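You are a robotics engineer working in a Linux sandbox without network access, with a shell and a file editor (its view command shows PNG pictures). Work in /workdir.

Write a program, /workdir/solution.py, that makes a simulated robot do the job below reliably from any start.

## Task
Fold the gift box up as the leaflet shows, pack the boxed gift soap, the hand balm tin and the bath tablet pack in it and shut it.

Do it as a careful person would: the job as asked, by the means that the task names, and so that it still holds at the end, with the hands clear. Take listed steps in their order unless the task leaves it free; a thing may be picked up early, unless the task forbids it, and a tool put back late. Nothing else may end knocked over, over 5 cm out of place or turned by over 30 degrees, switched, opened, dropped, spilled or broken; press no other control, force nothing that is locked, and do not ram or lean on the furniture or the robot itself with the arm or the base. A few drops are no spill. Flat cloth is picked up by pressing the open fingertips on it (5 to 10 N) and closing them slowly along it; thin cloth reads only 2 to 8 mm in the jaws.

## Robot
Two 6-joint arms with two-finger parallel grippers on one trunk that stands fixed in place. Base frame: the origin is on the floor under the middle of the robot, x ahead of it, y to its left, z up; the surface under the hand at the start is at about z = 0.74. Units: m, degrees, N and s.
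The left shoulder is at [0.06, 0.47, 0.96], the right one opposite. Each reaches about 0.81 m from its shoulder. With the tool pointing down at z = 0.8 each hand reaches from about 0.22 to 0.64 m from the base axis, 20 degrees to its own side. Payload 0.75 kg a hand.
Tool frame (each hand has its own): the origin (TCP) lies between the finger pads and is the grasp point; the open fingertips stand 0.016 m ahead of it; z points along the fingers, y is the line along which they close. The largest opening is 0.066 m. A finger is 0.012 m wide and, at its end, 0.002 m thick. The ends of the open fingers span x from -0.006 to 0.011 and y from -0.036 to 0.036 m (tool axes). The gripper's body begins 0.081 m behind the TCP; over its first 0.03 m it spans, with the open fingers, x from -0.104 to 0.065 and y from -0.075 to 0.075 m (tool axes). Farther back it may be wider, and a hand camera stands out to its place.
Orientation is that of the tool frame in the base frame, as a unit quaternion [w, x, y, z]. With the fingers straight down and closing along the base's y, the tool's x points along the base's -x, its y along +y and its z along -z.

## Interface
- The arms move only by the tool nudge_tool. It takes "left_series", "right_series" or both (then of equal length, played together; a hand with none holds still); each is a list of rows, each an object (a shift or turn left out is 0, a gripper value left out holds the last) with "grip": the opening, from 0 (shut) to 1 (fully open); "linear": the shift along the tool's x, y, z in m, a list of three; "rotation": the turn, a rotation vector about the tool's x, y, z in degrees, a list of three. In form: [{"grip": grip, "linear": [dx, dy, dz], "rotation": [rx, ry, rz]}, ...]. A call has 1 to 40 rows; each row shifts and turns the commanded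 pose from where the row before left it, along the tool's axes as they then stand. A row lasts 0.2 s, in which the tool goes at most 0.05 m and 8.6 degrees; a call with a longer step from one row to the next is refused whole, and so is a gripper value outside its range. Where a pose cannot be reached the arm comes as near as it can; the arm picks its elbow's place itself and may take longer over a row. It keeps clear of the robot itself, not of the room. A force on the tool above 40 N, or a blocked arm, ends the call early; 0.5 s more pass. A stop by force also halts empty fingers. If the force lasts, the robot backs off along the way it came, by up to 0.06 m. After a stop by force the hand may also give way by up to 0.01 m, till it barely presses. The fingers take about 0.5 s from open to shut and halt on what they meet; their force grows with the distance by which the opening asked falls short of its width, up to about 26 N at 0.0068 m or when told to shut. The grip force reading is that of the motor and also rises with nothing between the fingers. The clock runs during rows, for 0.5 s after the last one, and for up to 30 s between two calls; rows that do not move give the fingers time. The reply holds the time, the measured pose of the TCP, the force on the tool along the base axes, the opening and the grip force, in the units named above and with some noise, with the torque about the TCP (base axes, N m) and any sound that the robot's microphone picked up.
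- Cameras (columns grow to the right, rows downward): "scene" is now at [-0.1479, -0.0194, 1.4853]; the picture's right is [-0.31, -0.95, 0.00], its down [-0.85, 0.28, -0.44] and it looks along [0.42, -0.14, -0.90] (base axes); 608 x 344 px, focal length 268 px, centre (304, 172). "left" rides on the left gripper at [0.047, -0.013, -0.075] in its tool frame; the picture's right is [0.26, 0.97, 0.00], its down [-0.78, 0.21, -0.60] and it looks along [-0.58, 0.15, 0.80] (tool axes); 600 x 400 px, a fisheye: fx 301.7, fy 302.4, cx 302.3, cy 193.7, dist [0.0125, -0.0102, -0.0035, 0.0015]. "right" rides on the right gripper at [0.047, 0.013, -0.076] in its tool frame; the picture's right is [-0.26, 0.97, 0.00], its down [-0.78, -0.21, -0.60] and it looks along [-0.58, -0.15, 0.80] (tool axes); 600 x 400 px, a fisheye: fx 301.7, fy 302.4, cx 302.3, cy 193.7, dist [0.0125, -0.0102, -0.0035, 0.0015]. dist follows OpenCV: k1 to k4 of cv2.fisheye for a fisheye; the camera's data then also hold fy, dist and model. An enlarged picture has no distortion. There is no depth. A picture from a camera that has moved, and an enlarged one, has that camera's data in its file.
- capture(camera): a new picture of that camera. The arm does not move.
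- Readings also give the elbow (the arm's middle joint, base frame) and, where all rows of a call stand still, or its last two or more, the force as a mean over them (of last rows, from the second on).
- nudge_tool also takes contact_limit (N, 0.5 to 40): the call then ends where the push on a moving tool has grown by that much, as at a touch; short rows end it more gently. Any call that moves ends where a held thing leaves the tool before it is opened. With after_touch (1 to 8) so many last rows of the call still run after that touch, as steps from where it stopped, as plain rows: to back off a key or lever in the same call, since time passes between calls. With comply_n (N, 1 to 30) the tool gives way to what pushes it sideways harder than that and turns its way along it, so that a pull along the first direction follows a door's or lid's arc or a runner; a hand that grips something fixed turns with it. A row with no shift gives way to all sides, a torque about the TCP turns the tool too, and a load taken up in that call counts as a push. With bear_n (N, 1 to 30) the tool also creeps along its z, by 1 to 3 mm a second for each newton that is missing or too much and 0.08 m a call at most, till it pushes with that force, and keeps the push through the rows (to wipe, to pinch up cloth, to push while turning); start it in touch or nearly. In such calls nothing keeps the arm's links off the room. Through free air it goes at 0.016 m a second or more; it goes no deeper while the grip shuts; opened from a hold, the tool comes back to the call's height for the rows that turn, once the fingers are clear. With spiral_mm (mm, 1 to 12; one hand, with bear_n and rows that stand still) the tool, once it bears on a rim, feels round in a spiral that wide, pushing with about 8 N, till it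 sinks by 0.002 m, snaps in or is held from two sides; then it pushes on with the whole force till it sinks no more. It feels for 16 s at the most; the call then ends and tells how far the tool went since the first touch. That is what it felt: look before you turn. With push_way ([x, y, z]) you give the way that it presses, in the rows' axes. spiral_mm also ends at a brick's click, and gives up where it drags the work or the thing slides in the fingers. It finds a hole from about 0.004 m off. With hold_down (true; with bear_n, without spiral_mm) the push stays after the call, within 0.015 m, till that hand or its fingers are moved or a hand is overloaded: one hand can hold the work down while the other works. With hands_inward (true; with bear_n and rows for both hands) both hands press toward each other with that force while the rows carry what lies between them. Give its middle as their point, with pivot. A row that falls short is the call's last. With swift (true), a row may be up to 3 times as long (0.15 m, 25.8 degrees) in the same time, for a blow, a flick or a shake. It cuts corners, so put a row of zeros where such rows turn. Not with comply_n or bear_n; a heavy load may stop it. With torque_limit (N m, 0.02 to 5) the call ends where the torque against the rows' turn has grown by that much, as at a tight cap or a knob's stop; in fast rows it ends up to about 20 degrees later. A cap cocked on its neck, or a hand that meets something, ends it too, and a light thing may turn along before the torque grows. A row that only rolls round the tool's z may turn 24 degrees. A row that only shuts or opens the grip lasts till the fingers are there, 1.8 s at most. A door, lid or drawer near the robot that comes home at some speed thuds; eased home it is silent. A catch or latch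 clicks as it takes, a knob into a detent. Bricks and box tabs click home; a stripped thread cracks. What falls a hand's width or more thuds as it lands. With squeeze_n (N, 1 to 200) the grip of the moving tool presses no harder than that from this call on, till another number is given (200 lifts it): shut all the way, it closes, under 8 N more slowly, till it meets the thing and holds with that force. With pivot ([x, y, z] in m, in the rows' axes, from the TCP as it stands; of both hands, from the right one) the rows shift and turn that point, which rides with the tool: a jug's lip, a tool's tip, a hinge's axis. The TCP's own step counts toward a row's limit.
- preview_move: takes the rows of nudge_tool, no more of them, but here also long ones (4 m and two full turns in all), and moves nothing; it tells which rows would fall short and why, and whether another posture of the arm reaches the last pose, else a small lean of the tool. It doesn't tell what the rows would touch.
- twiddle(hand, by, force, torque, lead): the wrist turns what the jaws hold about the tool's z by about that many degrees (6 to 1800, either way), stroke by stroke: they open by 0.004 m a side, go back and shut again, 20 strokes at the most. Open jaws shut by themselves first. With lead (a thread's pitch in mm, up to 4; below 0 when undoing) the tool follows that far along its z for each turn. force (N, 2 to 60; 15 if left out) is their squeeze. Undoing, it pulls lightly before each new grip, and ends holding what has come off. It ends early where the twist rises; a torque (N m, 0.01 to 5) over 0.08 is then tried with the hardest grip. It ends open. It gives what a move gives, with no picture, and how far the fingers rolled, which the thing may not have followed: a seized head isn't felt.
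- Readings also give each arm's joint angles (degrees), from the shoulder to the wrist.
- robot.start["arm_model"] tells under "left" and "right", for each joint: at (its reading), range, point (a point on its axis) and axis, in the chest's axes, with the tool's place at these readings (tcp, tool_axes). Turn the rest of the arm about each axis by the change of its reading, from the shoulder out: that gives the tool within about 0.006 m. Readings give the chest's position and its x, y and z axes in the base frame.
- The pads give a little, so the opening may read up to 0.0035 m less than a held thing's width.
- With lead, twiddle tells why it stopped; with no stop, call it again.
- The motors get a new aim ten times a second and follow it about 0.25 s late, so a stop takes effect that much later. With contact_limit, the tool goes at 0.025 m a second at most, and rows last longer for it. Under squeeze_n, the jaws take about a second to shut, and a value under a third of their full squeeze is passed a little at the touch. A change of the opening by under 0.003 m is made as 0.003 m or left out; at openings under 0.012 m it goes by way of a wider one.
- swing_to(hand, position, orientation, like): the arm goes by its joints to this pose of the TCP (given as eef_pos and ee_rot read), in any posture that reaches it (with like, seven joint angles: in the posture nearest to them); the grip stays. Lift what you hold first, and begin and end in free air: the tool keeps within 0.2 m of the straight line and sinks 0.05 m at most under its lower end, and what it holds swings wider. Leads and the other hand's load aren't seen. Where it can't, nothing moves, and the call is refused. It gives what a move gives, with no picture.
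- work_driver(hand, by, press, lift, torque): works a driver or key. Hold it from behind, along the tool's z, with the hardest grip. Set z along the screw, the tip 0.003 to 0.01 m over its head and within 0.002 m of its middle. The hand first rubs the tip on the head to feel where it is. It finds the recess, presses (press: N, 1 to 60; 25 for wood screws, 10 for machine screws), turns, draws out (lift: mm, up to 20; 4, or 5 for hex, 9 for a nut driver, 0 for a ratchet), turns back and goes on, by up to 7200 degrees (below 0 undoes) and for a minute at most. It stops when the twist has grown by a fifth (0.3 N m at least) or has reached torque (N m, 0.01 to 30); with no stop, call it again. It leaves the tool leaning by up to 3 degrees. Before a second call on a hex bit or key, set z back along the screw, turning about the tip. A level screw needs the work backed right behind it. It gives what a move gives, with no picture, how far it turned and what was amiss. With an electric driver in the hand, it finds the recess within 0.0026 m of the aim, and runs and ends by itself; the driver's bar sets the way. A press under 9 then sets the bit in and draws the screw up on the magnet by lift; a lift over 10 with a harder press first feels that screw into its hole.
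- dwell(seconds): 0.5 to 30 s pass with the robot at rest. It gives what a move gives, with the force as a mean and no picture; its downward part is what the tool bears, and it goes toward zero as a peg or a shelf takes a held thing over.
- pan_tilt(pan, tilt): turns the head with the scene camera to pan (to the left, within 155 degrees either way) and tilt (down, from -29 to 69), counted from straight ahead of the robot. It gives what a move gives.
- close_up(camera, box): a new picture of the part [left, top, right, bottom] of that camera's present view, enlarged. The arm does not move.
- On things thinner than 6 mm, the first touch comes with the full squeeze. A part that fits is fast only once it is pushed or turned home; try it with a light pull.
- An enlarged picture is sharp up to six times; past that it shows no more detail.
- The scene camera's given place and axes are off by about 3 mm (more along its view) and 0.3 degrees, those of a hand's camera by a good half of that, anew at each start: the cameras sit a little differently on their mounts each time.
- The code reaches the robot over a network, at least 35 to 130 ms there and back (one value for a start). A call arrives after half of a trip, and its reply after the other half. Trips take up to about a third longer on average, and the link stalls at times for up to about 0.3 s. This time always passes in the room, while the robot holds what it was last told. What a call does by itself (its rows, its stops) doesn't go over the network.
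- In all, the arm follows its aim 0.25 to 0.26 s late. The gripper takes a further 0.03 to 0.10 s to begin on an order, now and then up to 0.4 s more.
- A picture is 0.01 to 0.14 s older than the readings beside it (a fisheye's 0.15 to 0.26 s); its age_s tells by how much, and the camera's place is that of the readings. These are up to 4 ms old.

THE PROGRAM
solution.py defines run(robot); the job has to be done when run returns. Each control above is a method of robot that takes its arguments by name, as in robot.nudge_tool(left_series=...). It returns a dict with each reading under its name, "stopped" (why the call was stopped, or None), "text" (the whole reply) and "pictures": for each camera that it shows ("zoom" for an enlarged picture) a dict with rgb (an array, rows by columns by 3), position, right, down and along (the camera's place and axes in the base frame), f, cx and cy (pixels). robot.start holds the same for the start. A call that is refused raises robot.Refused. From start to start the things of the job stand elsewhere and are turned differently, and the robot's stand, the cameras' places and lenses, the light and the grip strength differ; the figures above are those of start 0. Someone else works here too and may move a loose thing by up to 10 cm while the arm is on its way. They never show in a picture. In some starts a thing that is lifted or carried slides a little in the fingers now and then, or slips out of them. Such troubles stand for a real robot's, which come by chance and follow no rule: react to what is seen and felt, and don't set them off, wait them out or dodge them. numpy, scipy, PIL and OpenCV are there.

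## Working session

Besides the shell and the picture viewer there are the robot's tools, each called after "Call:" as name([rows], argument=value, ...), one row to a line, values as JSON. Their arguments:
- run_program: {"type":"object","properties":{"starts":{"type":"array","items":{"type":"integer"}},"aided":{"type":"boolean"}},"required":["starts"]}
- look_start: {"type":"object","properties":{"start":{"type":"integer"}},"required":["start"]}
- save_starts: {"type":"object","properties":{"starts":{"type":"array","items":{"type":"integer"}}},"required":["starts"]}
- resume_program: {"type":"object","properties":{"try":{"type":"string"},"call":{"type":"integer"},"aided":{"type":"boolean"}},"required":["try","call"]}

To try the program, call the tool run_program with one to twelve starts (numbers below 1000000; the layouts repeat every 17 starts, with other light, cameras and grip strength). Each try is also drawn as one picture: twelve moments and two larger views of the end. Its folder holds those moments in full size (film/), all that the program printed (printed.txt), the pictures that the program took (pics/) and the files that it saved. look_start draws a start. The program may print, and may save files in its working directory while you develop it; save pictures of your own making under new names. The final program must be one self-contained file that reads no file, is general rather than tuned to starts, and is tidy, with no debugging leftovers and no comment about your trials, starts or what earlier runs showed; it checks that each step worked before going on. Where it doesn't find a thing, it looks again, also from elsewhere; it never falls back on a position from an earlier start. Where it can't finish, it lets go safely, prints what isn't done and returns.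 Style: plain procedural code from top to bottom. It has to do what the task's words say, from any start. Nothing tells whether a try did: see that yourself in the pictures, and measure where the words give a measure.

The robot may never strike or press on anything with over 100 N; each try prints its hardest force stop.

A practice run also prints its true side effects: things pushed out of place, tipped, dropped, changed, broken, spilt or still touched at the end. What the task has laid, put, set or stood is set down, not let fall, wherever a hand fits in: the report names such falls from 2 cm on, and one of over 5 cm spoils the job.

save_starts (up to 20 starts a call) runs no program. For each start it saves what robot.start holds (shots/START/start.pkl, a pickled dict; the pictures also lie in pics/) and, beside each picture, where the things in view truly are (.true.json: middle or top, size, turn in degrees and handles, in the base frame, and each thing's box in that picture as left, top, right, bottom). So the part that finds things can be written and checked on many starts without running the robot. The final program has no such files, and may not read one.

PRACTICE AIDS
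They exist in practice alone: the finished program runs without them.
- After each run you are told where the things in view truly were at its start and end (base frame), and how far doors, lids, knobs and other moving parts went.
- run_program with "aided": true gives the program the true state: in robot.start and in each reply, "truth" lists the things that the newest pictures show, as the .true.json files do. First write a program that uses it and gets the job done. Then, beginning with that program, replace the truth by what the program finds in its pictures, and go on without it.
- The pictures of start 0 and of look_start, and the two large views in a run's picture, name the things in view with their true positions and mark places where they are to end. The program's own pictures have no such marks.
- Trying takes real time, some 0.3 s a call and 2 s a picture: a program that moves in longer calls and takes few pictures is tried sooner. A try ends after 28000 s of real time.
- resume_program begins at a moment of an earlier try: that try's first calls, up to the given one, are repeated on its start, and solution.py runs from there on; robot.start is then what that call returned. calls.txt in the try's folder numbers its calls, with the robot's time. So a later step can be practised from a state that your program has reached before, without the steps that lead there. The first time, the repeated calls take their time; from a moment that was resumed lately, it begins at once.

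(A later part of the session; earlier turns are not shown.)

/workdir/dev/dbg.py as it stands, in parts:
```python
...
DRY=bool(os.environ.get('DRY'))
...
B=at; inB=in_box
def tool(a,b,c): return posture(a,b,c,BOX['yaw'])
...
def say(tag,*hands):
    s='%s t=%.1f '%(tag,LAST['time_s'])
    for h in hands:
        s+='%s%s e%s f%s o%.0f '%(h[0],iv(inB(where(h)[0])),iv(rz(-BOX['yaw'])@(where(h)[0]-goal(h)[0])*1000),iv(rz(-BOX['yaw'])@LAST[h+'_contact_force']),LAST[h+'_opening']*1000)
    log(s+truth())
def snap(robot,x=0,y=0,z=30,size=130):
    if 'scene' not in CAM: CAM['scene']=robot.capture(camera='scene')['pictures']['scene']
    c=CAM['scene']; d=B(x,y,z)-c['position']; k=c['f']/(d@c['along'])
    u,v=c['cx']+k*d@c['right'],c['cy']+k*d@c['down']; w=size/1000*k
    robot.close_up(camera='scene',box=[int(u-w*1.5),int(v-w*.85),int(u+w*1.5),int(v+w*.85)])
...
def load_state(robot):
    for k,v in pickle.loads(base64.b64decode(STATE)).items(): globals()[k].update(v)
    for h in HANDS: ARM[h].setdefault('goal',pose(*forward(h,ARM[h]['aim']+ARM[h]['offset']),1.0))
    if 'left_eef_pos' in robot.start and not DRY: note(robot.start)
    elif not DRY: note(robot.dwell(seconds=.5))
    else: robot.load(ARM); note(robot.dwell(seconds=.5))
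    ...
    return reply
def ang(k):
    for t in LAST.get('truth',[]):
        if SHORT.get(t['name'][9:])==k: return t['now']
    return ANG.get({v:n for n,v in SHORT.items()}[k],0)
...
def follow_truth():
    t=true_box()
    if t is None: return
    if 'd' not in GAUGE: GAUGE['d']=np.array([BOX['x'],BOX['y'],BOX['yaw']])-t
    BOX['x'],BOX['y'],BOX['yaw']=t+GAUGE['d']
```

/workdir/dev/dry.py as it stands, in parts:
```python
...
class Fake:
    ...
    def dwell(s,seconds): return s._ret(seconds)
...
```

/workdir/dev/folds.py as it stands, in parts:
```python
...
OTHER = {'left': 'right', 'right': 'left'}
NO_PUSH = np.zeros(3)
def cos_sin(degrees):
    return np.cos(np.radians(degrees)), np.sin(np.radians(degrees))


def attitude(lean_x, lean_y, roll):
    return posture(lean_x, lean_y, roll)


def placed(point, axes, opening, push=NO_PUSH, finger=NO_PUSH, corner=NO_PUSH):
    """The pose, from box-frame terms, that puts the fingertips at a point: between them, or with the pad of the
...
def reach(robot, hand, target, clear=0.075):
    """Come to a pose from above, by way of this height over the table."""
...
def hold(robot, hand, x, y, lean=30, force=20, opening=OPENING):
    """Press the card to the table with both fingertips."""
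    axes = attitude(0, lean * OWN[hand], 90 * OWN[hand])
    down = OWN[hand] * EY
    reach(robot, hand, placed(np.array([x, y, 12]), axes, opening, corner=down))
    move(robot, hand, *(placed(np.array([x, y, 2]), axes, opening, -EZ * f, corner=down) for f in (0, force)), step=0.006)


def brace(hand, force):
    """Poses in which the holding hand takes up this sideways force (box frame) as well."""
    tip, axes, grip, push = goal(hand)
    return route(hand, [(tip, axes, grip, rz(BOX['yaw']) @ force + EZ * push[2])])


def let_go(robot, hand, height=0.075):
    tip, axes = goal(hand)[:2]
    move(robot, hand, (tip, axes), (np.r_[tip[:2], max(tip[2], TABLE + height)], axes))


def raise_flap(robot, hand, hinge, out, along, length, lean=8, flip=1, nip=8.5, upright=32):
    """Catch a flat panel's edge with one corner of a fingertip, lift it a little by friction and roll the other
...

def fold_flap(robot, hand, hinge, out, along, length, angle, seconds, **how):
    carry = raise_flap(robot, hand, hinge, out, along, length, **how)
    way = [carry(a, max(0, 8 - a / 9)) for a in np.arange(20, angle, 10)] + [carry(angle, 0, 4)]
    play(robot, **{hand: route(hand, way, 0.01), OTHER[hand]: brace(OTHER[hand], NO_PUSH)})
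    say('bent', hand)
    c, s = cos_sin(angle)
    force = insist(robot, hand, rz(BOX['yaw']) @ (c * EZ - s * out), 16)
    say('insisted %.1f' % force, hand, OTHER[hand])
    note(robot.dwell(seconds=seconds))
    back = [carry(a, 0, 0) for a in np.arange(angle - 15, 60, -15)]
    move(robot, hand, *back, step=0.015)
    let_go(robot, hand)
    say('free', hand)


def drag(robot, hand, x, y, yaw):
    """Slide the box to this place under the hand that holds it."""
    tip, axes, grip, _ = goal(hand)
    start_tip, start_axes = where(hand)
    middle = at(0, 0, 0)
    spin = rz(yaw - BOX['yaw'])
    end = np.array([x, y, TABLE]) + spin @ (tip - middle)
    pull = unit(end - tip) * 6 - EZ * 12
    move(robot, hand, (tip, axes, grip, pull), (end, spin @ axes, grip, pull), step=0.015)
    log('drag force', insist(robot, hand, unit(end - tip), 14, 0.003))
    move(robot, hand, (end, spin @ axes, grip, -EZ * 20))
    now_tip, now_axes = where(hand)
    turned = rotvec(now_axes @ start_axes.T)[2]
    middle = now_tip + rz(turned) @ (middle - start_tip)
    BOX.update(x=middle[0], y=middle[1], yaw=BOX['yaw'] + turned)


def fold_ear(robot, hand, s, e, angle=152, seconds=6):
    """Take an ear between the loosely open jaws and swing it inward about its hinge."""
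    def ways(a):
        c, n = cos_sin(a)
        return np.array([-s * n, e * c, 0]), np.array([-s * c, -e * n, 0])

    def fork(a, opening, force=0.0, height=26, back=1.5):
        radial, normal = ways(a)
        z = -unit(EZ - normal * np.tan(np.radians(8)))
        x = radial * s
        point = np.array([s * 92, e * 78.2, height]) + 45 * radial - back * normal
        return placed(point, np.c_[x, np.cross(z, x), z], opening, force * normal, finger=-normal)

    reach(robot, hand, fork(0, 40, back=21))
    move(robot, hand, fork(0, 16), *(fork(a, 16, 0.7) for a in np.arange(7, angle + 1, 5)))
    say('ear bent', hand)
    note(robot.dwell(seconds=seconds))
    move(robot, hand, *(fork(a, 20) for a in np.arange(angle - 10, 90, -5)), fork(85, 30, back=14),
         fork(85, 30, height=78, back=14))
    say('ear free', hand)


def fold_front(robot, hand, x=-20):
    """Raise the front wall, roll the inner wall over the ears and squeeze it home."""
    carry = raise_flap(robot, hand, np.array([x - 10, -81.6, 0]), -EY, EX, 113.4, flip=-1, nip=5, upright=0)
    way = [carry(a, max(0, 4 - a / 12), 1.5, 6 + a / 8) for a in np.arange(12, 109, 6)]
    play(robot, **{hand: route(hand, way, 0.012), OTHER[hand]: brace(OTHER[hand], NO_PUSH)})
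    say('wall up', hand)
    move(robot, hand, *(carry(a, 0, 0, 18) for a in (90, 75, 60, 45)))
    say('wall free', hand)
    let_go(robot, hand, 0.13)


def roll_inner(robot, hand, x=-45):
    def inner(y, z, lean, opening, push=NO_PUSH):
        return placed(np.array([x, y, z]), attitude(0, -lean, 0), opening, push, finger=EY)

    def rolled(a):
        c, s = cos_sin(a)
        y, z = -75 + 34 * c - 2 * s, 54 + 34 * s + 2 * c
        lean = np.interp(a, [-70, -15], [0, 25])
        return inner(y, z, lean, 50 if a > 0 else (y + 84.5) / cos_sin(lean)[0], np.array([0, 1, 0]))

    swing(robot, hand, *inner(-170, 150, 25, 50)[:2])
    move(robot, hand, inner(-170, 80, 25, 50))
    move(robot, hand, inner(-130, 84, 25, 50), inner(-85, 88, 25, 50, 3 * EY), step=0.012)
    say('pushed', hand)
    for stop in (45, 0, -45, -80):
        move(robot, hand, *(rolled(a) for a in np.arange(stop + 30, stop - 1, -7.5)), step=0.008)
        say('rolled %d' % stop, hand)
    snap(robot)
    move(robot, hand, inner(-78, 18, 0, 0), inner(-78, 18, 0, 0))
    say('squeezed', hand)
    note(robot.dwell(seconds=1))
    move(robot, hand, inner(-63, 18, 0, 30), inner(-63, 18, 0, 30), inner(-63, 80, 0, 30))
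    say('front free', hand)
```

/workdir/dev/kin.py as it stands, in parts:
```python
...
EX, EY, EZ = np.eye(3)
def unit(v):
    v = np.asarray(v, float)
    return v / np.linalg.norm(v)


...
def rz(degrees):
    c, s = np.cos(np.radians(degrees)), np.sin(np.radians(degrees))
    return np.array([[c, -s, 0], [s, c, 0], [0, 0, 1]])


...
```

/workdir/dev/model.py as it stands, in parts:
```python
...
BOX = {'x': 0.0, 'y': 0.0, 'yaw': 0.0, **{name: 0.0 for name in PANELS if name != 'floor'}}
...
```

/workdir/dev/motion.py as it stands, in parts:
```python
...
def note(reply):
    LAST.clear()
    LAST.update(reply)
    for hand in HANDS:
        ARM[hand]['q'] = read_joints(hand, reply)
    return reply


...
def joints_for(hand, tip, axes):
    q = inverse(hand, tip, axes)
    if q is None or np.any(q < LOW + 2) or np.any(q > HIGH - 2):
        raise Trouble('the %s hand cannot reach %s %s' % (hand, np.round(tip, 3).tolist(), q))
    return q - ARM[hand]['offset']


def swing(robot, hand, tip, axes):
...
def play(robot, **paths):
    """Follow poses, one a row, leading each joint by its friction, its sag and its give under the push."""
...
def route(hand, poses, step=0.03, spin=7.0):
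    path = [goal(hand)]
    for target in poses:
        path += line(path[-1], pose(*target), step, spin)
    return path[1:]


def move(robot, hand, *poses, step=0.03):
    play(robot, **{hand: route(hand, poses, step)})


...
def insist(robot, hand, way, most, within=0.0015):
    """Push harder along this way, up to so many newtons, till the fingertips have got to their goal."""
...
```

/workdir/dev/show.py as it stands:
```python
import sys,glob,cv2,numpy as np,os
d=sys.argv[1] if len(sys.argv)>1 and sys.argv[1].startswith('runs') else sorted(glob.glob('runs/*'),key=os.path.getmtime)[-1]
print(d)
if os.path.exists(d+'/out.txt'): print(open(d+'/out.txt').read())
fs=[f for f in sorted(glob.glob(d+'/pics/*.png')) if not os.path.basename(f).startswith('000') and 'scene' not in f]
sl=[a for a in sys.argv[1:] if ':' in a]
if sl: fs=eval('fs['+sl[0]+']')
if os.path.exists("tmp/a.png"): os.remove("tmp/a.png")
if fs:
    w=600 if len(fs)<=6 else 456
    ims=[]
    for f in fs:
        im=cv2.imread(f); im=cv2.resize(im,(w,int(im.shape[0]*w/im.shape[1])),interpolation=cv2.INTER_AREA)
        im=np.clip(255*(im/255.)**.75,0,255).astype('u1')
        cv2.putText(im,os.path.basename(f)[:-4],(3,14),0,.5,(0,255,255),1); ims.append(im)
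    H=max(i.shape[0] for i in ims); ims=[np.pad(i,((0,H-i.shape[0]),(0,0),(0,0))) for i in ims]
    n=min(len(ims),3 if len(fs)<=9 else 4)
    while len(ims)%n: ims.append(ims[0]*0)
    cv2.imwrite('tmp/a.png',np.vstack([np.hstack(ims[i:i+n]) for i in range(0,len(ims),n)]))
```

View /workdir/tmp/a.png

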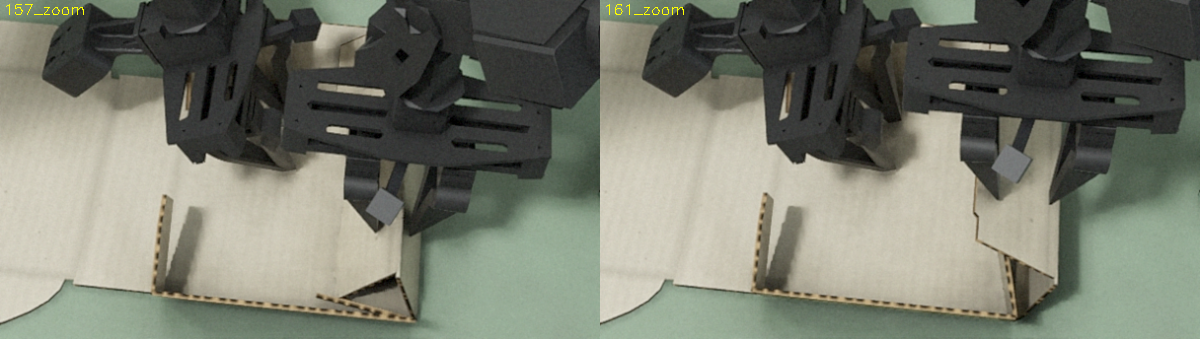

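```bash
cd /workdir && cat > dev/e8.py <<'E'
def run(robot):
    load_state(robot); BOX.update(x=.393,y=.061,yaw=3); follow_truth()
    let_go(robot,'right',.01); hold(robot,'right',35,-50,opening=40)
    hand='left'; out=-EX
    carry=raise_flap(robot,'left',np.array([-86.5,55,0]),-EX,-EY,52.8,flip=1,upright=3)
    way = [carry(a, max(0, 8 - a / 9)) for a in np.arange(20, 131, 10)]
    play(robot, **{hand: route(hand, way, 0.01), OTHER[hand]: brace(OTHER[hand], NO_PUSH)}); follow_truth()
    for angle,f in ((140,4),(150,6),(160,8),(160,12)):
        move(robot,hand,carry(angle,0,f,9)); say('bent %d %d'%(angle,f),hand)
        note(robot.dwell(seconds=8)); say('held',hand)
        move(robot,hand,*[carry(a,0,0,9) for a in np.arange(angle-15,64,-15)],step=.015); say('back',hand)
        move(robot,hand,*[carry(a,0,2,9) for a in np.arange(80,angle,15)],step=.015)
    move(robot,hand,*[carry(a,0,0,9) for a in np.arange(140,64,-15)],step=.015); let_go(robot,hand); snap(robot)
E
./mk e8 028 74.1
```

```text
resume 028_start9 call ['52'] 74.1
  NEAR before nipped -1.0 {'left platform': '-4(-210,35,103)'}
  NEAR before rolled {'left platform': '-5(-215,-33,82)', 'left rim': '-18(-96,-86,44)'}
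  NEAR before bent 140 4 {'hands': '-4(-40,-84,129)', 'left rim': '-9(-96,-86,53)'}
  NEAR before back {'hands': '-1(-40,-84,129)'}
  NEAR before bent 150 6 {'hands': '-7(-40,-80,121)'}
  NEAR before back {'hands': '-4(-40,-84,129)'}
  NEAR before bent 160 8 {'hands': '-9(-40,-75,113)'}
  NEAR before back {'hands': '-8(-40,-80,121)'}
  NEAR before bent 160 12 {'hands': '-9(-32,-80,121)'}
  NEAR before back {'hands': '-9(-40,-80,121)'}
  NEAR before end {'hands': '-9(-40,-80,121)'}
dry ok: calls 29 pictures 1 time 72
```

Call:
resume_program(try="028_start9", call=52, aided=true)

```text
start 9: the program ran to its end; ended at 148 s after 28 calls; force stops 0; side effects: gift is still touched; picture: runs/033_start9/film.png
truly, at the start (base frame, m): gift box middle [0.376, 0.08, 0.741], turned 3.0 degrees; boxed gift soap middle [0.308, -0.243, 0.751], turned 0.0 degrees; gift box inside top [0.376, 0.082, 0.743], turned 3.0 degrees; hand balm tin middle [0.596, -0.162, 0.75], turned -147.0 degrees; bath tablet pack middle [0.437, -0.194, 0.75], turned 147.0 degrees; gift box inner wall middle [0.386, -0.087, 0.741], turned to -0.0 degrees (shut 90.0, open 0.0); gift box left side middle [0.263, 0.073, 0.741], turned to -0.0 degrees (shut 90.0, open 0.0); gift box left front ear middle [0.27, -0.034, 0.741], turned to -0.0 degrees (shut 90.0, open 0.0); gift box wall top middle [0.384, -0.058, 0.741], turned to -0.0 degrees (shut 90.0, open 0.0); gift box left back ear middle [0.257, 0.181, 0.741], turned to 0.0 degrees (shut 90.0, open 0.0); gift box front wall middle [0.383, -0.028, 0.741], turned to -0.0 degrees (shut 90.0, open 0.0); gift box back wall middle [0.37, 0.188, 0.741], turned to -0.0 degrees (shut 90.0, open 0.0); gift box right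 front ear middle [0.495, -0.021, 0.741], turned to -0.0 degrees (shut 90.0, open 0.0); gift box right side middle [0.489, 0.087, 0.741], turned to -0.0 degrees (shut 90.0, open 0.0); gift box left lid wing middle [0.262, 0.288, 0.741], turned to 0.0 degrees (shut 90.0, open 0.0); gift box right back ear middle [0.483, 0.194, 0.741], turned to 0.0 degrees (shut 90.0, open 0.0)
truly, at the end (base frame, m): gift box middle [0.4, 0.063, 0.741], turned 1.0 degrees; boxed gift soap middle [0.308, -0.243, 0.751], turned 0.0 degrees; gift box inside top [0.4, 0.064, 0.743], turned 1.0 degrees; hand balm tin middle [0.596, -0.162, 0.75], turned -147.0 degrees; bath tablet pack middle [0.437, -0.194, 0.75], turned 147.0 degrees; gift box front wall middle [0.401, -0.046, 0.742], turned to 0.0 degrees (shut 90.0, open 0.0); gift box right front ear middle [0.493, -0.044, 0.767], turned to -0.7 degrees (shut 90.0, open 0.0); gift box left side middle [0.316, 0.062, 0.768], turned to 95.5 degrees (shut 90.0, open 0.0); gift box right side middle [0.492, 0.064, 0.768], turned to 77.2 degrees (shut 90.0, open 0.0); gift box left back ear middle [0.295, 0.161, 0.77], turned to -42.4 degrees (shut 90.0, open 0.0); gift box wall top middle [0.401, -0.075, 0.742], turned to -0.0 degrees (shut 90.0, open 0.0); gift box inner wall middle [0.401, -0.105, 0.742], turned to -0.0 degrees (shut 90.0, open 0.0); gift box back wall middle [0.398, 0.171, 0.741], turned to 0.0 degrees (shut 90.0, open 0.0); gift box left front ear middle [0.297, -0.038, 0.77], turned to -42.5 degrees (shut 90.0, open 0.0); gift box right back ear middle [0.491, 0.171, 0.767], turned to -0.7 degrees (shut 90.0, open 0.0); gift box left lid wing middle [0.295, 0.276, 0.742], turned to 0.0 degrees (shut 90.0, open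 0.0)
truly, parts that move: gift box inner wall turns from 90 (shut) to 0 (open) degrees: -0 at the start, -0 to -0 on the way, -0 at the end; gift box left side turns from 90 (shut) to 0 (open) degrees: -0 at the start, -0 to 159.7 on the way, 95.5 at the end; gift box left front ear turns from 90 (shut) to 0 (open) degrees: -0 at the start, -74.6 to -0 on the way, -42.5 at the end; gift box wall top turns from 90 (shut) to 0 (open) degrees: -0 at the start, -0 to -0 on the way, -0 at the end; gift box left back ear turns from 90 (shut) to 0 (open) degrees: 0 at the start, -74.6 to 0 on the way, -42.4 at the end; gift box front wall turns from 90 (shut) to 0 (open) degrees: -0 at the start, -0 to -0 on the way, 0 at the end; gift box back wall turns from 90 (shut) to 0 (open) degrees: -0 at the start, -0 to -0 on the way, 0 at the end; gift box right front ear turns from 90 (shut) to 0 (open) degrees: -0 at the start, -0.7 to -0 on the way, -0.7 at the end
```

```bash
cd /workdir && python3 dev/show.py
```

```text
runs/033_start9
nipped -0.1 t=85.9 l(-110,36,5) e(0,-1,1) f(-12,6,4) o66 box=395,61,1 y3 t0
rolled t=88.5 l(-104,46,6) e(1,0,1) f(-14,12,4) o66 box=396,62,1 y2 t0 L=7
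bent 140 4 t=92.5 l(-21,43,39) e(-1,-4,4) f(-8,5,6) o66 box=399,63,1 y1 t0 L=135 lb=-1 lf=-1
held t=101.1 l(-21,43,38) e(0,-4,3) f(-7,4,5) o66 L=137 lb=-4 lf=-4
back t=103.0 l(-77,43,46) e(0,-3,2) f(-3,6,1) o66 L=81 lb=-1 lf=-1
bent 150 6 t=105.4 l(-18,46,34) e(-2,0,4) f(-12,9,15) o66 L=142 lb=-13 lf=-13
held t=114.0 l(-16,46,31) e(1,0,2) f(-8,7,10) o66 L=147 lb=-28 lf=-28
back t=115.8 l(-67,45,47) e(1,-1,-1) f(4,-7,-3) o66 L=88 lb=-13 lf=-13
bent 160 8 t=118.4 l(-14,46,29) e(-2,-1,6) f(-12,11,22) o66 L=149 lb=-32 lf=-32
held t=127.0 l(-11,46,23) e(2,0,0) f(-7,4,10) o66 lb=-72 L=159 lf=-72
back t=129.2 l(-73,47,45) e(-1,1,-2) f(5,-7,-4) o66 box=400,63,1 y1 t0 L=95 lb=-40 lf=-40
bent 160 12 t=132.2 l(-10,48,22) e(3,1,0) f(-7,4,12) o66 lb=-74 L=160 lf=-74
held t=140.8 l(-10,48,22) e(3,1,0) f(-6,3,12) o66 
back t=143.2 l(-72,48,45) e(0,1,-1) f(5,-7,-3) o66 L=96 lb=-42 lf=-42
```

```bash
cd /workdir && python3 - <<'P'
s=open('/workdir/dev/folds.py').read()
a=s.index('def fold_flap'); b=s.index('def drag')
s=s[:a]+'''def fold_flap(robot, hand, hinge, out, along, length, angle, force, **how):
    carry = raise_flap(robot, hand, hinge, out, along, length, **how)
    way = [carry(a, max(0, 8 - a / 9), 3, 6 + a / 45) for a in np.arange(20, angle - 9, 10)] + [carry(angle, 0, force, 9)]
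    play(robot, **{hand: route(hand, way, 0.01), OTHER[hand]: brace(OTHER[hand], NO_PUSH)})
    say('bent', hand)
    c, s = cos_sin(angle)
    for _ in range(3):
        note(robot.dwell(seconds=3))
        force = insist(robot, hand, rz(BOX['yaw']) @ (c * EZ - s * out), 12)
        say('insisted %.1f' % force, hand)
    move(robot, hand, *(carry(a, 0, 0, 9) for a in np.arange(angle - 15, 64, -15)), step=0.015)
    let_go(robot, hand)
    say('free', hand)


'''+s[b:]
s=s.replace("angle=152, seconds=6","angle=132, seconds=3").replace("reach(robot, hand, fork(0, 40, back=21))\n    move(robot, hand, fork(0, 16),","reach(robot, hand, fork(-12, 50, back=26))\n    move(robot, hand, fork(-12, 16), fork(0, 16),")
s=s.replace("s * 92, e * 78.2","s * 88, e * 78.2").replace("np.arange(angle - 10, 90, -5)), fork(85, 30, back=14),\n         fork(85, 30, height=78, back=14))","np.arange(angle - 10, 80, -5)), fork(75, 34, back=16),\n         fork(75, 34, height=72, back=16))")
s=s.replace("np.arange(12, 109, 6)","np.arange(12, 97, 6)")
open('/workdir/dev/folds.py','w').write(s)
P
cat > dev/e7.py <<'E'
def run(robot):
    load_state(robot); follow_truth()
    swing(robot,'right',B(0,-15,80),tool(0,-25,-90))
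    hold(robot,'right',-25,-30); say('hold','right')
    drag(robot,'right',.36,.045,0); say('drag','right'); follow_truth()
    swing(robot,'left',B(110,35,80),tool(8,0,-90))
    fold_flap(robot,'left',np.array([86.5,35,0]),EX,EY,52.8,147,6,flip=-1)
    drag(robot,'right',.395,.045,0); say('drag','right'); follow_truth()
    let_go(robot,'right',.01); hold(robot,'right',35,-55,opening=40)
    fold_flap(robot,'left',np.array([-86.5,55,0]),-EX,-EY,52.8,147,6,flip=1,upright=3)
    follow_truth(); let_go(robot,'right')
    swing(robot,'left',B(0,100,80),tool(0,25,90))
    swing(robot,'right',B(-90,-120,80),tool(-7,0,-90))
    hold(robot,'left',0,100,30)
    fold_ear(robot,'right',-1,-1); follow_truth()
    drag(robot,'left',.35,.04,0); say('drag','left'); follow_truth()
    swing(robot,'right',B(90,-120,80),tool(7,0,90))
    fold_ear(robot,'right',1,-1); follow_truth()
    let_go(robot,'left')
    swing(robot,'right',B(0,-115,80),tool(0,-30,-90))
    hold(robot,'right',0,-115,30)
    swing(robot,'left',B(90,120,80),tool(7,0,-90))
    fold_ear(robot,'left',1,1); follow_truth()
    drag(robot,'right',.385,.04,0); say('drag','right'); follow_truth()
    swing(robot,'left',B(-90,120,80),tool(-7,0,90))
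    fold_ear(robot,'left',-1,1); follow_truth()
    let_go(robot,'right')
    swing(robot,'right',B(0,-170,80),tool(0,-8,180))
    swing(robot,'left',B(20,10,80),tool(0,25,90))
    hold(robot,'left',30,15,25,20,40); follow_truth(); say('ready','left')
    fold_front(robot,'right',-45)
    roll_inner(robot,'right',-45)
    snap(robot)
E
./mk e7 013 cal
```

```text
resume 013_start9 call ['31'] 35.0
joints_for:169 < play:202 < move:236 < raise_flap:629 < fold_flap:642 < run:798 < <module>:74 Trouble('the left hand cannot reach [0.475, 0.089, 0.744] [ 42.1  68.3  32.8   1.1  87.3 -62.3]')
DRY FAILED
```

```bash
cd /workdir && sed -i 's/np.any(q < LOW + 2) or np.any(q > HIGH - 2)/np.any(q < LOW + 1) or np.any(q > HIGH - 1)/' dev/motion.py && sed -i "s/drag(robot,'right',.36,.045,0)/drag(robot,'right',.352,.05,0)/; s/\[86.5,35,0\]/[86.5,45,0]/; s/drag(robot,'left',.35,.04,0)/drag(robot,'left',.345,.038,0)/" dev/e7.py; ./mk e7 013 cal
```

```text
resume 013_start9 call ['31'] 35.0
  NEAR before nipped -1.0 {'left platform': '0(-210,35,103)'}
  NEAR before rolled {'left platform': '-5(-215,-33,82)', 'left rim': '-18(-96,-86,44)'}
  NEAR before bent {'hands': '-1(-40,-85,121)', 'left rim': '-10(-96,-86,52)'}
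  NEAR before rolled -80 {'hands': '-2(-11,-1,129)'}
  NEAR before squeezed {'hands': '-2(-11,-3,117)'}
  NEAR before front free {'hands': '-2(-11,-3,117)'}
dry ok: calls 89 pictures 2 time 189
```

Call:
resume_program(try="013_start9", call=31, aided=true)

```text
start 9: the program ran to its end; ended at 245 s after 95 calls; force stops 0; side effects: gift is still touched; gift inner is still touched; picture: runs/034_start9/film.png
truly, at the start (base frame, m): gift box middle [0.376, 0.08, 0.741], turned 3.0 degrees; boxed gift soap middle [0.308, -0.243, 0.751], turned 0.0 degrees; gift box inside top [0.376, 0.082, 0.743], turned 3.0 degrees; hand balm tin middle [0.596, -0.162, 0.75], turned -147.0 degrees; bath tablet pack middle [0.437, -0.194, 0.75], turned 147.0 degrees; gift box inner wall middle [0.386, -0.087, 0.741], turned to -0.0 degrees (shut 90.0, open 0.0); gift box left side middle [0.263, 0.073, 0.741], turned to -0.0 degrees (shut 90.0, open 0.0); gift box left front ear middle [0.27, -0.034, 0.741], turned to -0.0 degrees (shut 90.0, open 0.0); gift box wall top middle [0.384, -0.058, 0.741], turned to -0.0 degrees (shut 90.0, open 0.0); gift box left back ear middle [0.257, 0.181, 0.741], turned to 0.0 degrees (shut 90.0, open 0.0); gift box front wall middle [0.383, -0.028, 0.741], turned to -0.0 degrees (shut 90.0, open 0.0); gift box back wall middle [0.37, 0.188, 0.741], turned to -0.0 degrees (shut 90.0, open 0.0); gift box right front ear middle [0.495, -0.021, 0.741], turned to -0.0 degrees (shut 90.0, open 0.0); gift box right side middle [0.489, 0.087, 0.741], turned to -0.0 degrees (shut 90.0, open 0.0); gift box left lid wing middle [0.262, 0.288, 0.741], turned to 0.0 degrees (shut 90.0, open 0.0); gift box right back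 ear middle [0.483, 0.194, 0.741], turned to 0.0 degrees (shut 90.0, open 0.0)
truly, at the end (base frame, m): gift box middle [0.381, 0.043, 0.741], turned 2.0 degrees; boxed gift soap middle [0.308, -0.243, 0.751], turned 0.0 degrees; gift box inside top [0.381, 0.045, 0.743], turned 2.0 degrees; hand balm tin middle [0.596, -0.162, 0.75], turned -147.0 degrees; bath tablet pack middle [0.437, -0.194, 0.75], turned 147.0 degrees; gift box inner wall middle [0.383, -0.016, 0.818], turned to 25.1 degrees (shut 90.0, open 0.0); gift box wall top middle [0.384, -0.036, 0.798], turned to 22.0 degrees (shut 90.0, open 0.0); gift box left front ear middle [0.313, -0.032, 0.777], turned to 100.2 degrees (shut 90.0, open 0.0); gift box front wall middle [0.384, -0.038, 0.768], turned to 90.5 degrees (shut 90.0, open 0.0); gift box right side middle [0.493, 0.048, 0.75], turned to 19.1 degrees (shut 90.0, open 0.0); gift box back wall middle [0.377, 0.152, 0.742], turned to 0.0 degrees (shut 90.0, open 0.0); gift box right back ear middle [0.489, 0.155, 0.75], turned to 0.0 degrees (shut 90.0, open 0.0); gift box left side middle [0.284, 0.04, 0.766], turned to 66.0 degrees (shut 90.0, open 0.0); gift box left back ear middle [0.307, 0.126, 0.777], turned to 75.2 degrees (shut 90.0, open 0.0); gift box right front ear middle [0.497, -0.06, 0.75], turned to 0.0 degrees (shut 90.0, open 0.0); gift box lid middle [0.373, 0.255, 0.742], turned to -0.0 degrees (shut 90.0, open 0.0)
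truly, parts that move: gift box inner wall turns from 90 (shut) to 0 (open) degrees: -0 at the start, -0 to 50.6 on the way, 25.1 at the end; gift box left side turns from 90 (shut) to 0 (open) degrees: -0 at the start, -0 to 140.5 on the way, 66 at the end; gift box left front ear turns from 90 (shut) to 0 (open) degrees: -0 at the start, -12.1 to 156 on the way, 100.2 at the end; gift box wall top turns from 90 (shut) to 0 (open) degrees: -0 at the start, -0 to 27.6 on the way, 22 at the end; gift box left back ear turns from 90 (shut) to 0 (open) degrees: 0 at the start, -12.1 to 133 on the way, 75.2 at the end; gift box front wall turns from 90 (shut) to 0 (open) degrees: -0 at the start, -0 to 116.9 on the way, 90.5 at the end; gift box back wall turns from 90 (shut) to 0 (open) degrees: -0 at the start, -0.1 to -0 on the way, 0 at the end; gift box right front ear turns from 90 (shut) to 0 (open) degrees: -0 at the start, -0 to -0 on the way, 0 at the end
```

```bash
cd /workdir && python3 dev/show.py
```

```text
runs/034_start9
hold t=40.5 r(-26,-26,4) e(-1,2,2) f(-1,-2,20) o66 box=376,80,1 y3 t0
drag force 6.000000000000001
drag t=43.9 r(-26,-26,4) e(-2,-1,2) f(3,2,14) o66 box=360,54,1 y1 t0
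nipped -1.7 t=51.5 l(107,55,3) e(-1,1,1) f(16,-6,-1) o66 
rolled t=54.1 l(104,48,9) e(-1,1,0) f(15,-2,-2) o66 box=359,55,1 y2 t0 R=1
bent t=57.8 l(6,46,28) e(-12,-1,-8) f(1,0,4) o66 box=355,57,1 y4 t0 R=19
insisted -8.0 t=64.3 l(23,49,32) e(5,2,-5) f(-1,-1,-4) o66 
insisted -8.0 t=67.9 l(23,49,32) e(5,2,-5) f(0,-1,-4) o66 
insisted -8.0 t=71.5 l(23,49,32) e(5,2,-5) f(0,0,-5) o66 
free t=74.5 l(73,47,75) e(1,0,0) f(-1,0,-4) o66 
drag force 6.000000000000001
drag t=78.0 r(-35,-33,4) e(-2,2,1) f(0,1,21) o66 box=391,55,1 y5 t0
nipped -0.3 t=89.6 l(-109,35,5) e(1,-2,1) f(-12,4,5) o66 box=391,56,1 y5 t0
rolled t=92.2 l(-103,45,6) e(2,-1,1) f(-13,13,2) o66 box=393,56,1 y4 t0 L=7
bent t=95.8 l(-15,44,36) e(2,-3,4) f(-8,6,10) o66 box=395,57,1 y2 t0 L=138 lb=-6 lf=-6
insisted 6.0 t=99.4 l(-14,44,34) e(3,-3,3) f(-7,5,8) o66 L=140 lb=-12 lf=-12
insisted 6.0 t=103.0 l(-14,44,34) e(3,-3,3) f(-6,5,8) o66 
insisted 6.0 t=106.6 l(-14,44,34) e(3,-3,3) f(-7,6,8) o66 
free t=109.4 l(-72,44,75) e(-1,-3,0) f(-1,0,-4) o66 L=83 lb=-1 lf=-1
ear bent t=126.2 r(-55,-39,29) e(1,1,2) f(-6,-9,2) o16 box=396,57,1 y2 t0 lf=133 L=85
ear free t=133.2 r(-38,-91,72) e(2,-1,-3) f(1,0,-4) o34 lf=76 L=82
drag force -0.40393427987536457
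drag t=139.6 l(0,98,3) e(-5,0,0) f(3,0,15) o66 box=357,39,2 y3 t0
ear bent t=149.7 r(63,-46,29) e(1,0,2) f(-7,-11,2) o16 box=357,40,2 y3 t0
ear free t=156.7 r(49,-90,71) e(1,-2,-4) f(-1,0,-4) o34 
ear bent t=174.2 l(63,45,28) e(1,-1,1) f(-5,7,2) o16 box=357,39,2 y3 t0
ear free t=181.2 l(50,88,71) e(2,0,-3) f(-1,1,-4) o34 
drag force 5.999999999999999
drag t=184.3 r(0,-112,3) e(0,2,1) f(-4,-2,19) o66 box=380,43,2 y2 t0
ear bent t=194.6 l(-56,38,27) e(0,-2,0) f(-4,7,1) o16 lb=133 L=86
ear free t=201.6 l(-37,89,74) e(3,0,0) f(-1,1,-4) o34 lb=75 L=83
ready t=212.1 l(29,16,2) e(0,2,0) f(-3,1,22) o40 box=381,43,1 y2 t0
nipped 0.1 t=216.9 r(-43,-165,5) e(2,-2,1) f(-4,-11,5) o66 
rolled t=219.5 r(-51,-163,10) e(3,-2,0) f(-9,-13,3) o66 I=1 T=1 F=3
wall up t=223.3 r(-55,-40,104) e(1,0,3) f(-6,-10,1) o66 I=7 T=8 lf=91 L=77 F=90
wall free t=224.9 r(-55,-129,71) e(0,1,1) f(-6,-7,0) o66 I=2 T=2 lf=76 F=43
pushed t=232.4 r(-38,-103,84) e(2,5,7) f(-3,-5,4) o50 box=381,44,1 y2 t0 I=47 T=25 lf=79 F=57 L=76
rolled 45 t=234.4 r(-38,-71,75) e(3,5,6) f(-5,-5,4) o50 I=51 lf=86 F=76
rolled 0 t=236.4 r(-38,-44,74) e(3,19,28) f(-5,-4,18) o50 I=28 T=21 lf=139 F=103 L=70
rolled -45 t=238.3 r(-38,-41,63) e(3,27,35) f(-6,-3,20) o34 box=381,43,1 y2 t0 T=26 lf=153 F=110 L=63
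rolled -80 t=239.9 r(-38,-47,58) e(3,30,37) f(4,11,18) o15 T=28 I=35 F=112 lf=150 L=57
squeezed t=241.0 r(-38,-51,55) e(3,27,37) f(3,12,20) o0 T=26 I=32 F=116 lf=156 L=54
front free t=244.4 r(-39,-81,77) e(2,-2,-3) f(0,-1,-4) o30 I=25 T=22 lf=100 F=91 L=66
```

```bash
cd /workdir && python3 - <<'P'
s=open('/workdir/dev/folds.py').read()
s=s.replace("""np.arange(20, angle - 9, 10)] + [carry(angle, 0, force, 9)]
    play(robot, **{hand: route(hand, way, 0.01), OTHER[hand]: brace(OTHER[hand], NO_PUSH)})
""","""np.arange(20, angle - 19, 10)]
    play(robot, **{hand: route(hand, way, 0.01), OTHER[hand]: brace(OTHER[hand], NO_PUSH)})
    follow_truth()
    move(robot, hand, carry(angle, 0, force, 9), step=0.008)
""")
s=s.replace("angle=132, seconds=3","angle=145, seconds=3").replace("fork(-12, 16), fork(0, 16), *(fork(a, 16, 0.7)","fork(-12, 13), fork(0, 13), *(fork(a, 13, 0.7)").replace("np.arange(7, angle + 1, 5)","np.arange(5, angle + 1, 5)")
s=s.replace("*(fork(a, 20) for a in np.arange(angle - 10, 80, -5)), fork(75, 34, back=16),\n         fork(75, 34, height=72, back=16))","*(fork(a, 18) for a in np.arange(angle - 10, 90, -5)), fork(85, 36, back=18),\n         fork(85, 36, height=72, back=18))")
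s=s.replace("move(robot, hand, inner(-170, 80, 25, 50))","move(robot, hand, inner(-182, 80, 25, 50), inner(-170, 58, 25, 50), inner(-140, 58, 25, 50))").replace("inner(-170, 150, 25, 50)","inner(-182, 140, 25, 50)").replace("inner(-130, 84, 25, 50), inner(-85, 88, 25, 50, 3 * EY)","inner(-115, 78, 25, 50), inner(-85, 88, 25, 50, 2 * EY)")
open('/workdir/dev/folds.py','w').write(s)
P
sed -i "s/52.8,147,6,flip=-1)/52.8,150,7,flip=-1,nip=12)/; s/52.8,147,6,flip=1/52.8,150,7,flip=1/" dev/e7.py; ./mk e7 013 cal
```

```text
resume 013_start9 call ['31'] 35.0
  NEAR before nipped -1.0 {'left platform': '0(-210,35,103)'}
  NEAR before rolled {'left platform': '-5(-215,-33,82)', 'left rim': '-18(-96,-86,44)'}
  NEAR before bent {'hands': '-2(-40,-85,121)', 'left rim': '-10(-96,-86,52)'}
  NEAR before free {'hands': '0(-40,-85,121)'}
  NEAR before rolled -80 {'hands': '-2(-11,-1,129)'}
  NEAR before squeezed {'hands': '-2(-11,-3,117)'}
  NEAR before front free {'hands': '-2(-11,-3,117)'}
dry ok: calls 91 pictures 2 time 193
```

Call:
resume_program(try="013_start9", call=31, aided=true)

```text
start 9: the program ran to its end; ended at 249 s after 96 calls; force stops 0; side effects: gift is still touched; gift inner is still touched; picture: runs/035_start9/film.png
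truly, at the start (base frame, m): gift box middle [0.376, 0.08, 0.741], turned 3.0 degrees; boxed gift soap middle [0.308, -0.243, 0.751], turned 0.0 degrees; gift box inside top [0.376, 0.082, 0.743], turned 3.0 degrees; hand balm tin middle [0.596, -0.162, 0.75], turned -147.0 degrees; bath tablet pack middle [0.437, -0.194, 0.75], turned 147.0 degrees; gift box inner wall middle [0.386, -0.087, 0.741], turned to -0.0 degrees (shut 90.0, open 0.0); gift box left side middle [0.263, 0.073, 0.741], turned to -0.0 degrees (shut 90.0, open 0.0); gift box left front ear middle [0.27, -0.034, 0.741], turned to -0.0 degrees (shut 90.0, open 0.0); gift box wall top middle [0.384, -0.058, 0.741], turned to -0.0 degrees (shut 90.0, open 0.0); gift box left back ear middle [0.257, 0.181, 0.741], turned to 0.0 degrees (shut 90.0, open 0.0); gift box front wall middle [0.383, -0.028, 0.741], turned to -0.0 degrees (shut 90.0, open 0.0); gift box back wall middle [0.37, 0.188, 0.741], turned to -0.0 degrees (shut 90.0, open 0.0); gift box right front ear middle [0.495, -0.021, 0.741], turned to -0.0 degrees (shut 90.0, open 0.0); gift box right side middle [0.489, 0.087, 0.741], turned to -0.0 degrees (shut 90.0, open 0.0); gift box left lid wing middle [0.262, 0.288, 0.741], turned to 0.0 degrees (shut 90.0, open 0.0); gift box right back ear middle [0.483, 0.194, 0.741], turned to 0.0 degrees (shut 90.0, open 0.0)
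truly, at the end (base frame, m): gift box middle [0.382, 0.043, 0.741], turned 2.0 degrees; boxed gift soap middle [0.308, -0.243, 0.751], turned 0.0 degrees; gift box inside top [0.382, 0.044, 0.743], turned 2.0 degrees; hand balm tin middle [0.596, -0.162, 0.75], turned -147.0 degrees; bath tablet pack middle [0.437, -0.194, 0.75], turned 147.0 degrees; gift box inner wall middle [0.384, -0.035, 0.808], turned to 55.5 degrees (shut 90.0, open 0.0); gift box wall top middle [0.385, -0.059, 0.794], turned to 31.7 degrees (shut 90.0, open 0.0); gift box right side middle [0.471, 0.046, 0.768], turned to 83.8 degrees (shut 90.0, open 0.0); gift box left front ear middle [0.325, -0.039, 0.77], turned to 86.5 degrees (shut 90.0, open 0.0); gift box right back ear middle [0.439, 0.127, 0.771], turned to 81.9 degrees (shut 90.0, open 0.0); gift box front wall middle [0.385, -0.049, 0.766], turned to 66.9 degrees (shut 90.0, open 0.0); gift box back wall middle [0.378, 0.151, 0.742], turned to 0.0 degrees (shut 90.0, open 0.0); gift box left back ear middle [0.32, 0.123, 0.77], turned to 82.8 degrees (shut 90.0, open 0.0); gift box left side middle [0.293, 0.04, 0.768], turned to 85.8 degrees (shut 90.0, open 0.0); gift box lid middle [0.375, 0.254, 0.742], turned to -0.0 degrees (shut 90.0, open 0.0); gift box right lid wing middle [0.477, 0.26, 0.742], turned to 0.1 degrees (shut 90.0, open 0.0)
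truly, parts that move: gift box inner wall turns from 90 (shut) to 0 (open) degrees: -0 at the start, -0 to 89.4 on the way, 55.5 at the end; gift box left side turns from 90 (shut) to 0 (open) degrees: -0 at the start, -0 to 146.7 on the way, 85.8 at the end; gift box left front ear turns from 90 (shut) to 0 (open) degrees: -0 at the start, -27.9 to 146.8 on the way, 86.5 at the end; gift box wall top turns from 90 (shut) to 0 (open) degrees: -0 at the start, -0 to 54.2 on the way, 31.7 at the end; gift box left back ear turns from 90 (shut) to 0 (open) degrees: 0 at the start, -27.9 to 145.9 on the way, 82.8 at the end; gift box front wall turns from 90 (shut) to 0 (open) degrees: -0 at the start, -0 to 92.9 on the way, 66.9 at the end; gift box back wall turns from 90 (shut) to 0 (open) degrees: -0 at the start, -0.2 to -0 on the way, 0 at the end; gift box right front ear turns from 90 (shut) to 0 (open) degrees: -0 at the start, -20.9 to 145.3 on the way, 85.7 at the end
```

```bash
cd /workdir && python3 dev/show.py
```

```text
runs/035_start9
hold t=40.5 r(-26,-26,4) e(-1,2,2) f(-1,-2,20) o66 box=376,80,1 y3 t0
drag force 6.000000000000001
drag t=44.0 r(-26,-26,4) e(-2,-1,2) f(4,4,14) o66 box=359,54,1 y1 t0
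nipped -1.7 t=52.0 l(106,56,3) e(-1,1,1) f(15,-1,-3) o66 box=358,54,1 y1 t0
rolled t=54.6 l(102,49,9) e(-4,3,0) f(16,0,-2) o66 box=357,54,1 y2 t0 R=7
bent t=59.3 l(22,46,39) e(5,0,5) f(12,-6,2) o66 box=355,55,1 y3 t0 rb=-5 R=138 rf=-5
insisted 12.0 t=65.3 l(18,47,37) e(2,1,2) f(12,-4,4) o66 box=354,55,1 y3 t0 rb=-16 R=142 rf=-16
insisted 12.0 t=68.8 l(18,47,36) e(1,1,2) f(11,-5,4) o66 box=354,56,1 y3 t0 rb=-19 rf=-19
insisted 12.0 t=72.4 l(17,48,36) e(1,1,1) f(11,-4,4) o66 rb=-21 R=144 rf=-21
free t=75.8 l(71,47,74) e(2,1,-1) f(0,-1,-4) o66 R=85 rb=-8 rf=-8
drag force 7.204097604971211
drag t=80.0 r(-31,-33,4) e(3,2,1) f(-1,0,18) o66 box=396,54,1 y3 t0
nipped -0.3 t=92.0 l(-109,37,5) e(1,0,1) f(-10,4,4) o66 box=397,54,1 y3 t0
rolled t=94.6 l(-104,47,6) e(1,0,1) f(-14,12,6) o66 box=397,54,1 y2 t0 L=7
bent t=99.0 l(-21,41,34) e(-5,-5,4) f(-10,5,13) o66 box=400,56,1 y1 t0 L=140 lb=-8 lf=-8
insisted 12.0 t=104.4 l(-18,41,30) e(-2,-5,1) f(-10,3,11) o66 L=146 lb=-25 lf=-25
insisted 12.0 t=108.0 l(-18,42,30) e(-2,-5,0) f(-9,1,9) o66 L=147 lb=-28 lf=-28
insisted 12.0 t=111.6 l(-18,42,30) e(-1,-5,0) f(-8,3,10) o66 
free t=114.8 l(-68,45,74) e(0,-2,-1) f(0,0,-4) o66 L=87 lb=-13 lf=-13
ear bent t=132.1 r(-64,-33,28) e(0,1,1) f(-6,-12,2) o13 box=401,55,1 y0 t0 lf=147 L=85
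ear free t=139.2 r(-39,-84,71) e(0,-2,-4) f(-1,0,-4) o36 lf=83 L=84
drag force 6.000000000000001
drag t=142.8 l(0,98,3) e(-4,-1,0) f(0,-1,13) o66 box=357,38,2 y2 t0
ear bent t=153.3 r(71,-41,29) e(2,0,2) f(-9,-12,2) o13 rf=145 R=77
ear free t=160.3 r(47,-83,71) e(0,-1,-4) f(0,0,-4) o36 box=357,38,1 y2 t0 rf=82
ear bent t=178.0 l(70,41,27) e(1,-1,1) f(-7,8,2) o13 box=358,39,2 y2 t0 rb=144 R=81
ear free t=185.0 l(48,80,72) e(1,-1,-3) f(0,-1,-4) o36 rb=82
drag force 5.999999999999999
drag t=188.4 r(0,-114,3) e(0,2,1) f(-3,-1,20) o66 box=380,42,2 y2 t0
ear bent t=199.2 l(-65,34,27) e(-1,-1,0) f(-4,7,2) o13 lb=146
ear free t=206.2 l(-38,81,74) e(1,-1,-1) f(-1,0,-4) o36 lb=83
ready t=216.7 l(29,15,2) e(0,2,-1) f(-2,2,22) o40 box=381,42,1 y2 t0
nipped 0.1 t=221.5 r(-44,-165,5) e(2,-2,1) f(-4,-13,7) o66 
rolled t=224.1 r(-52,-164,10) e(2,-2,0) f(-9,-13,3) o66 I=1 T=1 F=3
wall up t=227.9 r(-55,-40,103) e(1,0,2) f(-5,-11,2) o66 I=7 T=8 lf=91 L=83 rf=91 F=90
wall free t=229.6 r(-53,-130,71) e(2,0,1) f(-5,-7,1) o66 I=2 T=1 lf=83 F=43 rf=82
pushed t=236.8 r(-41,-107,78) e(0,1,1) f(-4,-6,2) o50 box=381,43,1 y2 t0 I=3 T=4 lf=89 F=89 rf=89
rolled 45 t=238.8 r(-36,-79,69) e(4,-3,0) f(-5,-11,3) o49 T=34 I=12 lf=113 F=93 rf=107
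rolled 0 t=240.6 r(-34,-64,55) e(7,0,9) f(-6,-11,10) o49 T=54 I=22 rf=108
rolled -45 t=242.4 r(-33,-61,51) e(8,6,24) f(-9,-16,21) o41 box=382,43,1 y2 t0 T=32 I=64 lf=109 R=82 rf=105
rolled -80 t=244.6 r(-33,-62,53) e(8,14,32) f(0,0,20) o37 I=81 T=21 lf=106 F=92 rf=102
squeezed t=245.7 r(-33,-63,52) e(8,15,34) f(1,3,22) o36 T=19 I=85 lf=105
front free t=249.4 r(-38,-82,77) e(2,-3,-3) f(0,2,-4) o30 I=56 T=32 R=84 lf=86 F=67 rf=86 L=86
```

```bash
cd /workdir && python3 - <<'P'
s=open('/workdir/dev/folds.py').read()
s=s.replace("""    def fork(a, opening, force=0.0, height=26, back=1.5):
        radial, normal = ways(a)
""","""    def fork(a, opening, force=0.0, height=None, back=1.5):
        radial, normal = ways(a)
        height = height or np.interp(a, [45, 110], [13, 32])
""")
s=s.replace("angle=145, seconds=3","angle=150, seconds=5")
s=s.replace("reach(robot, hand, fork(-12, 50, back=26))\n    move(robot, hand, fork(-12, 13), fork(0, 13), *(fork(a, 13, 0.7) for a in np.arange(5, angle + 1, 5)))",
"start = GAUGE['ear'][s]\n    reach(robot, hand, fork(start, 44, back=23))\n    move(robot, hand, fork(start, 13), *(fork(a, 13, 0.7) for a in np.linspace(start, angle, 30)[1:]))")
s=s.replace("c * EZ - s * out), 12)","c * EZ - s * out), 16)")
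s=s.replace("def fold_front","""def square_side(robot, hand, s):
    \"\"\"Push a side wall upright, till its ears stand on the floor.\"\"\"
    def outer(x, z, force=0.0):
        return placed(np.array([s * x, 30, z]), attitude(6 * s, 0, -90), 40, -s * force * EX, finger=s * EX)

    reach(robot, hand, outer(108, 42))
    move(robot, hand, outer(87, 42, 2), step=0.008)
    say('square', hand)
    move(robot, hand, outer(106, 42), outer(106, 75))
    say('squared', hand)


def fold_front""")
s=s.replace("(y + 84.5) / cos_sin(lean)[0], np.array([0, 1, 0]))","(y + 84.5) / cos_sin(lean)[0], 4 * np.array([0, s, -c]))")
open('/workdir/dev/folds.py','w').write(s)
s=open('/workdir/dev/e7.py').read()
s=s.replace("52.8,150,7,","52.8,158,9,").replace("    follow_truth(); let_go(robot,'right')\n","    follow_truth(); let_go(robot,'right'); GAUGE['ear']={1:ang('rb'),-1:ang('lb')}\n")
s=s.replace("fold_ear(robot,'left',1,1); follow_truth()","fold_ear(robot,'left',1,1); follow_truth(); square_side(robot,'left',1)")
s=s.replace("fold_ear(robot,'left',-1,1); follow_truth()","fold_ear(robot,'left',-1,1); follow_truth(); square_side(robot,'left',-1)")
s=s.replace("hold(robot,'right',-25,-30)","hold(robot,'right',-30,-30,opening=50)").replace("hold(robot,'right',35,-55,opening=40)","hold(robot,'right',40,-58,opening=36)")
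open('/workdir/dev/e7.py','w').write(s)
s=open('/workdir/dev/dbg.py').read()
s=s.replace("def ang(k):\n","def ang(k):\n    if DRY: return -35\n")
open('/workdir/dev/dbg.py','w').write(s)
P
./mk e7 013 cal
```

```text
resume 013_start9 call ['31'] 35.0
  NEAR before nipped -1.0 {'left platform': '0(-210,35,103)'}
  NEAR before rolled {'left platform': '-5(-215,-33,82)', 'left rim': '-18(-96,-86,44)'}
  NEAR before bent {'hands': '-2(-35,-83,113)', 'left rim': '-10(-96,-86,52)'}
  NEAR before free {'hands': '0(-35,-88,121)'}
joints_for:169 < play:202 < move:236 < reach:587 < fold_ear:690 < run:823 < <module>:74 Trouble('the right hand cannot reach [0.292, -0.074, 0.817] [ 63.2  29.5  92.7  -8.9  56.9 175.4]')
DRY FAILED
```

```bash
cd /workdir && python3 - <<'P'
s=open('/workdir/dev/folds.py').read()
s=s.replace("""        x = radial * s
        point = np.array([s * 88, e * 78.2, height]) + 45 * radial - back * normal
""","""        x = unit(np.cross(np.cross(z, ways(max(a, -10))[0]), z)) * s
        point = np.array([s * 88, e * 78.2, height]) + 45 * radial - back * normal
""")
s=s.replace("fork(start, 44, back=23))\n    move(robot, hand, fork(start, 13), *(fork(a, 13, 0.7) for","fork(start, 48, back=25))\n    move(robot, hand, fork(start, 24), *(fork(a, np.interp(a, [-30, -5], [24, 13]), 0.7) for")
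open('/workdir/dev/folds.py','w').write(s)
P
./mk e7 013 cal
```

```text
resume 013_start9 call ['31'] 35.0
  NEAR before nipped -1.0 {'left platform': '0(-210,35,103)'}
  NEAR before rolled {'left platform': '-5(-215,-33,82)', 'left rim': '-18(-96,-86,44)'}
  NEAR before bent {'hands': '-2(-35,-83,113)', 'left rim': '-10(-96,-86,52)'}
  NEAR before free {'hands': '0(-35,-88,121)'}
  NEAR before ear bent {'left platform': '0(-201,118,107)'}
  NEAR before rolled -80 {'hands': '-2(-11,-1,129)'}
  NEAR before squeezed {'hands': '-2(-11,-3,117)'}
  NEAR before front free {'hands': '-2(-11,-3,117)'}
dry ok: calls 97 pictures 2 time 212
```

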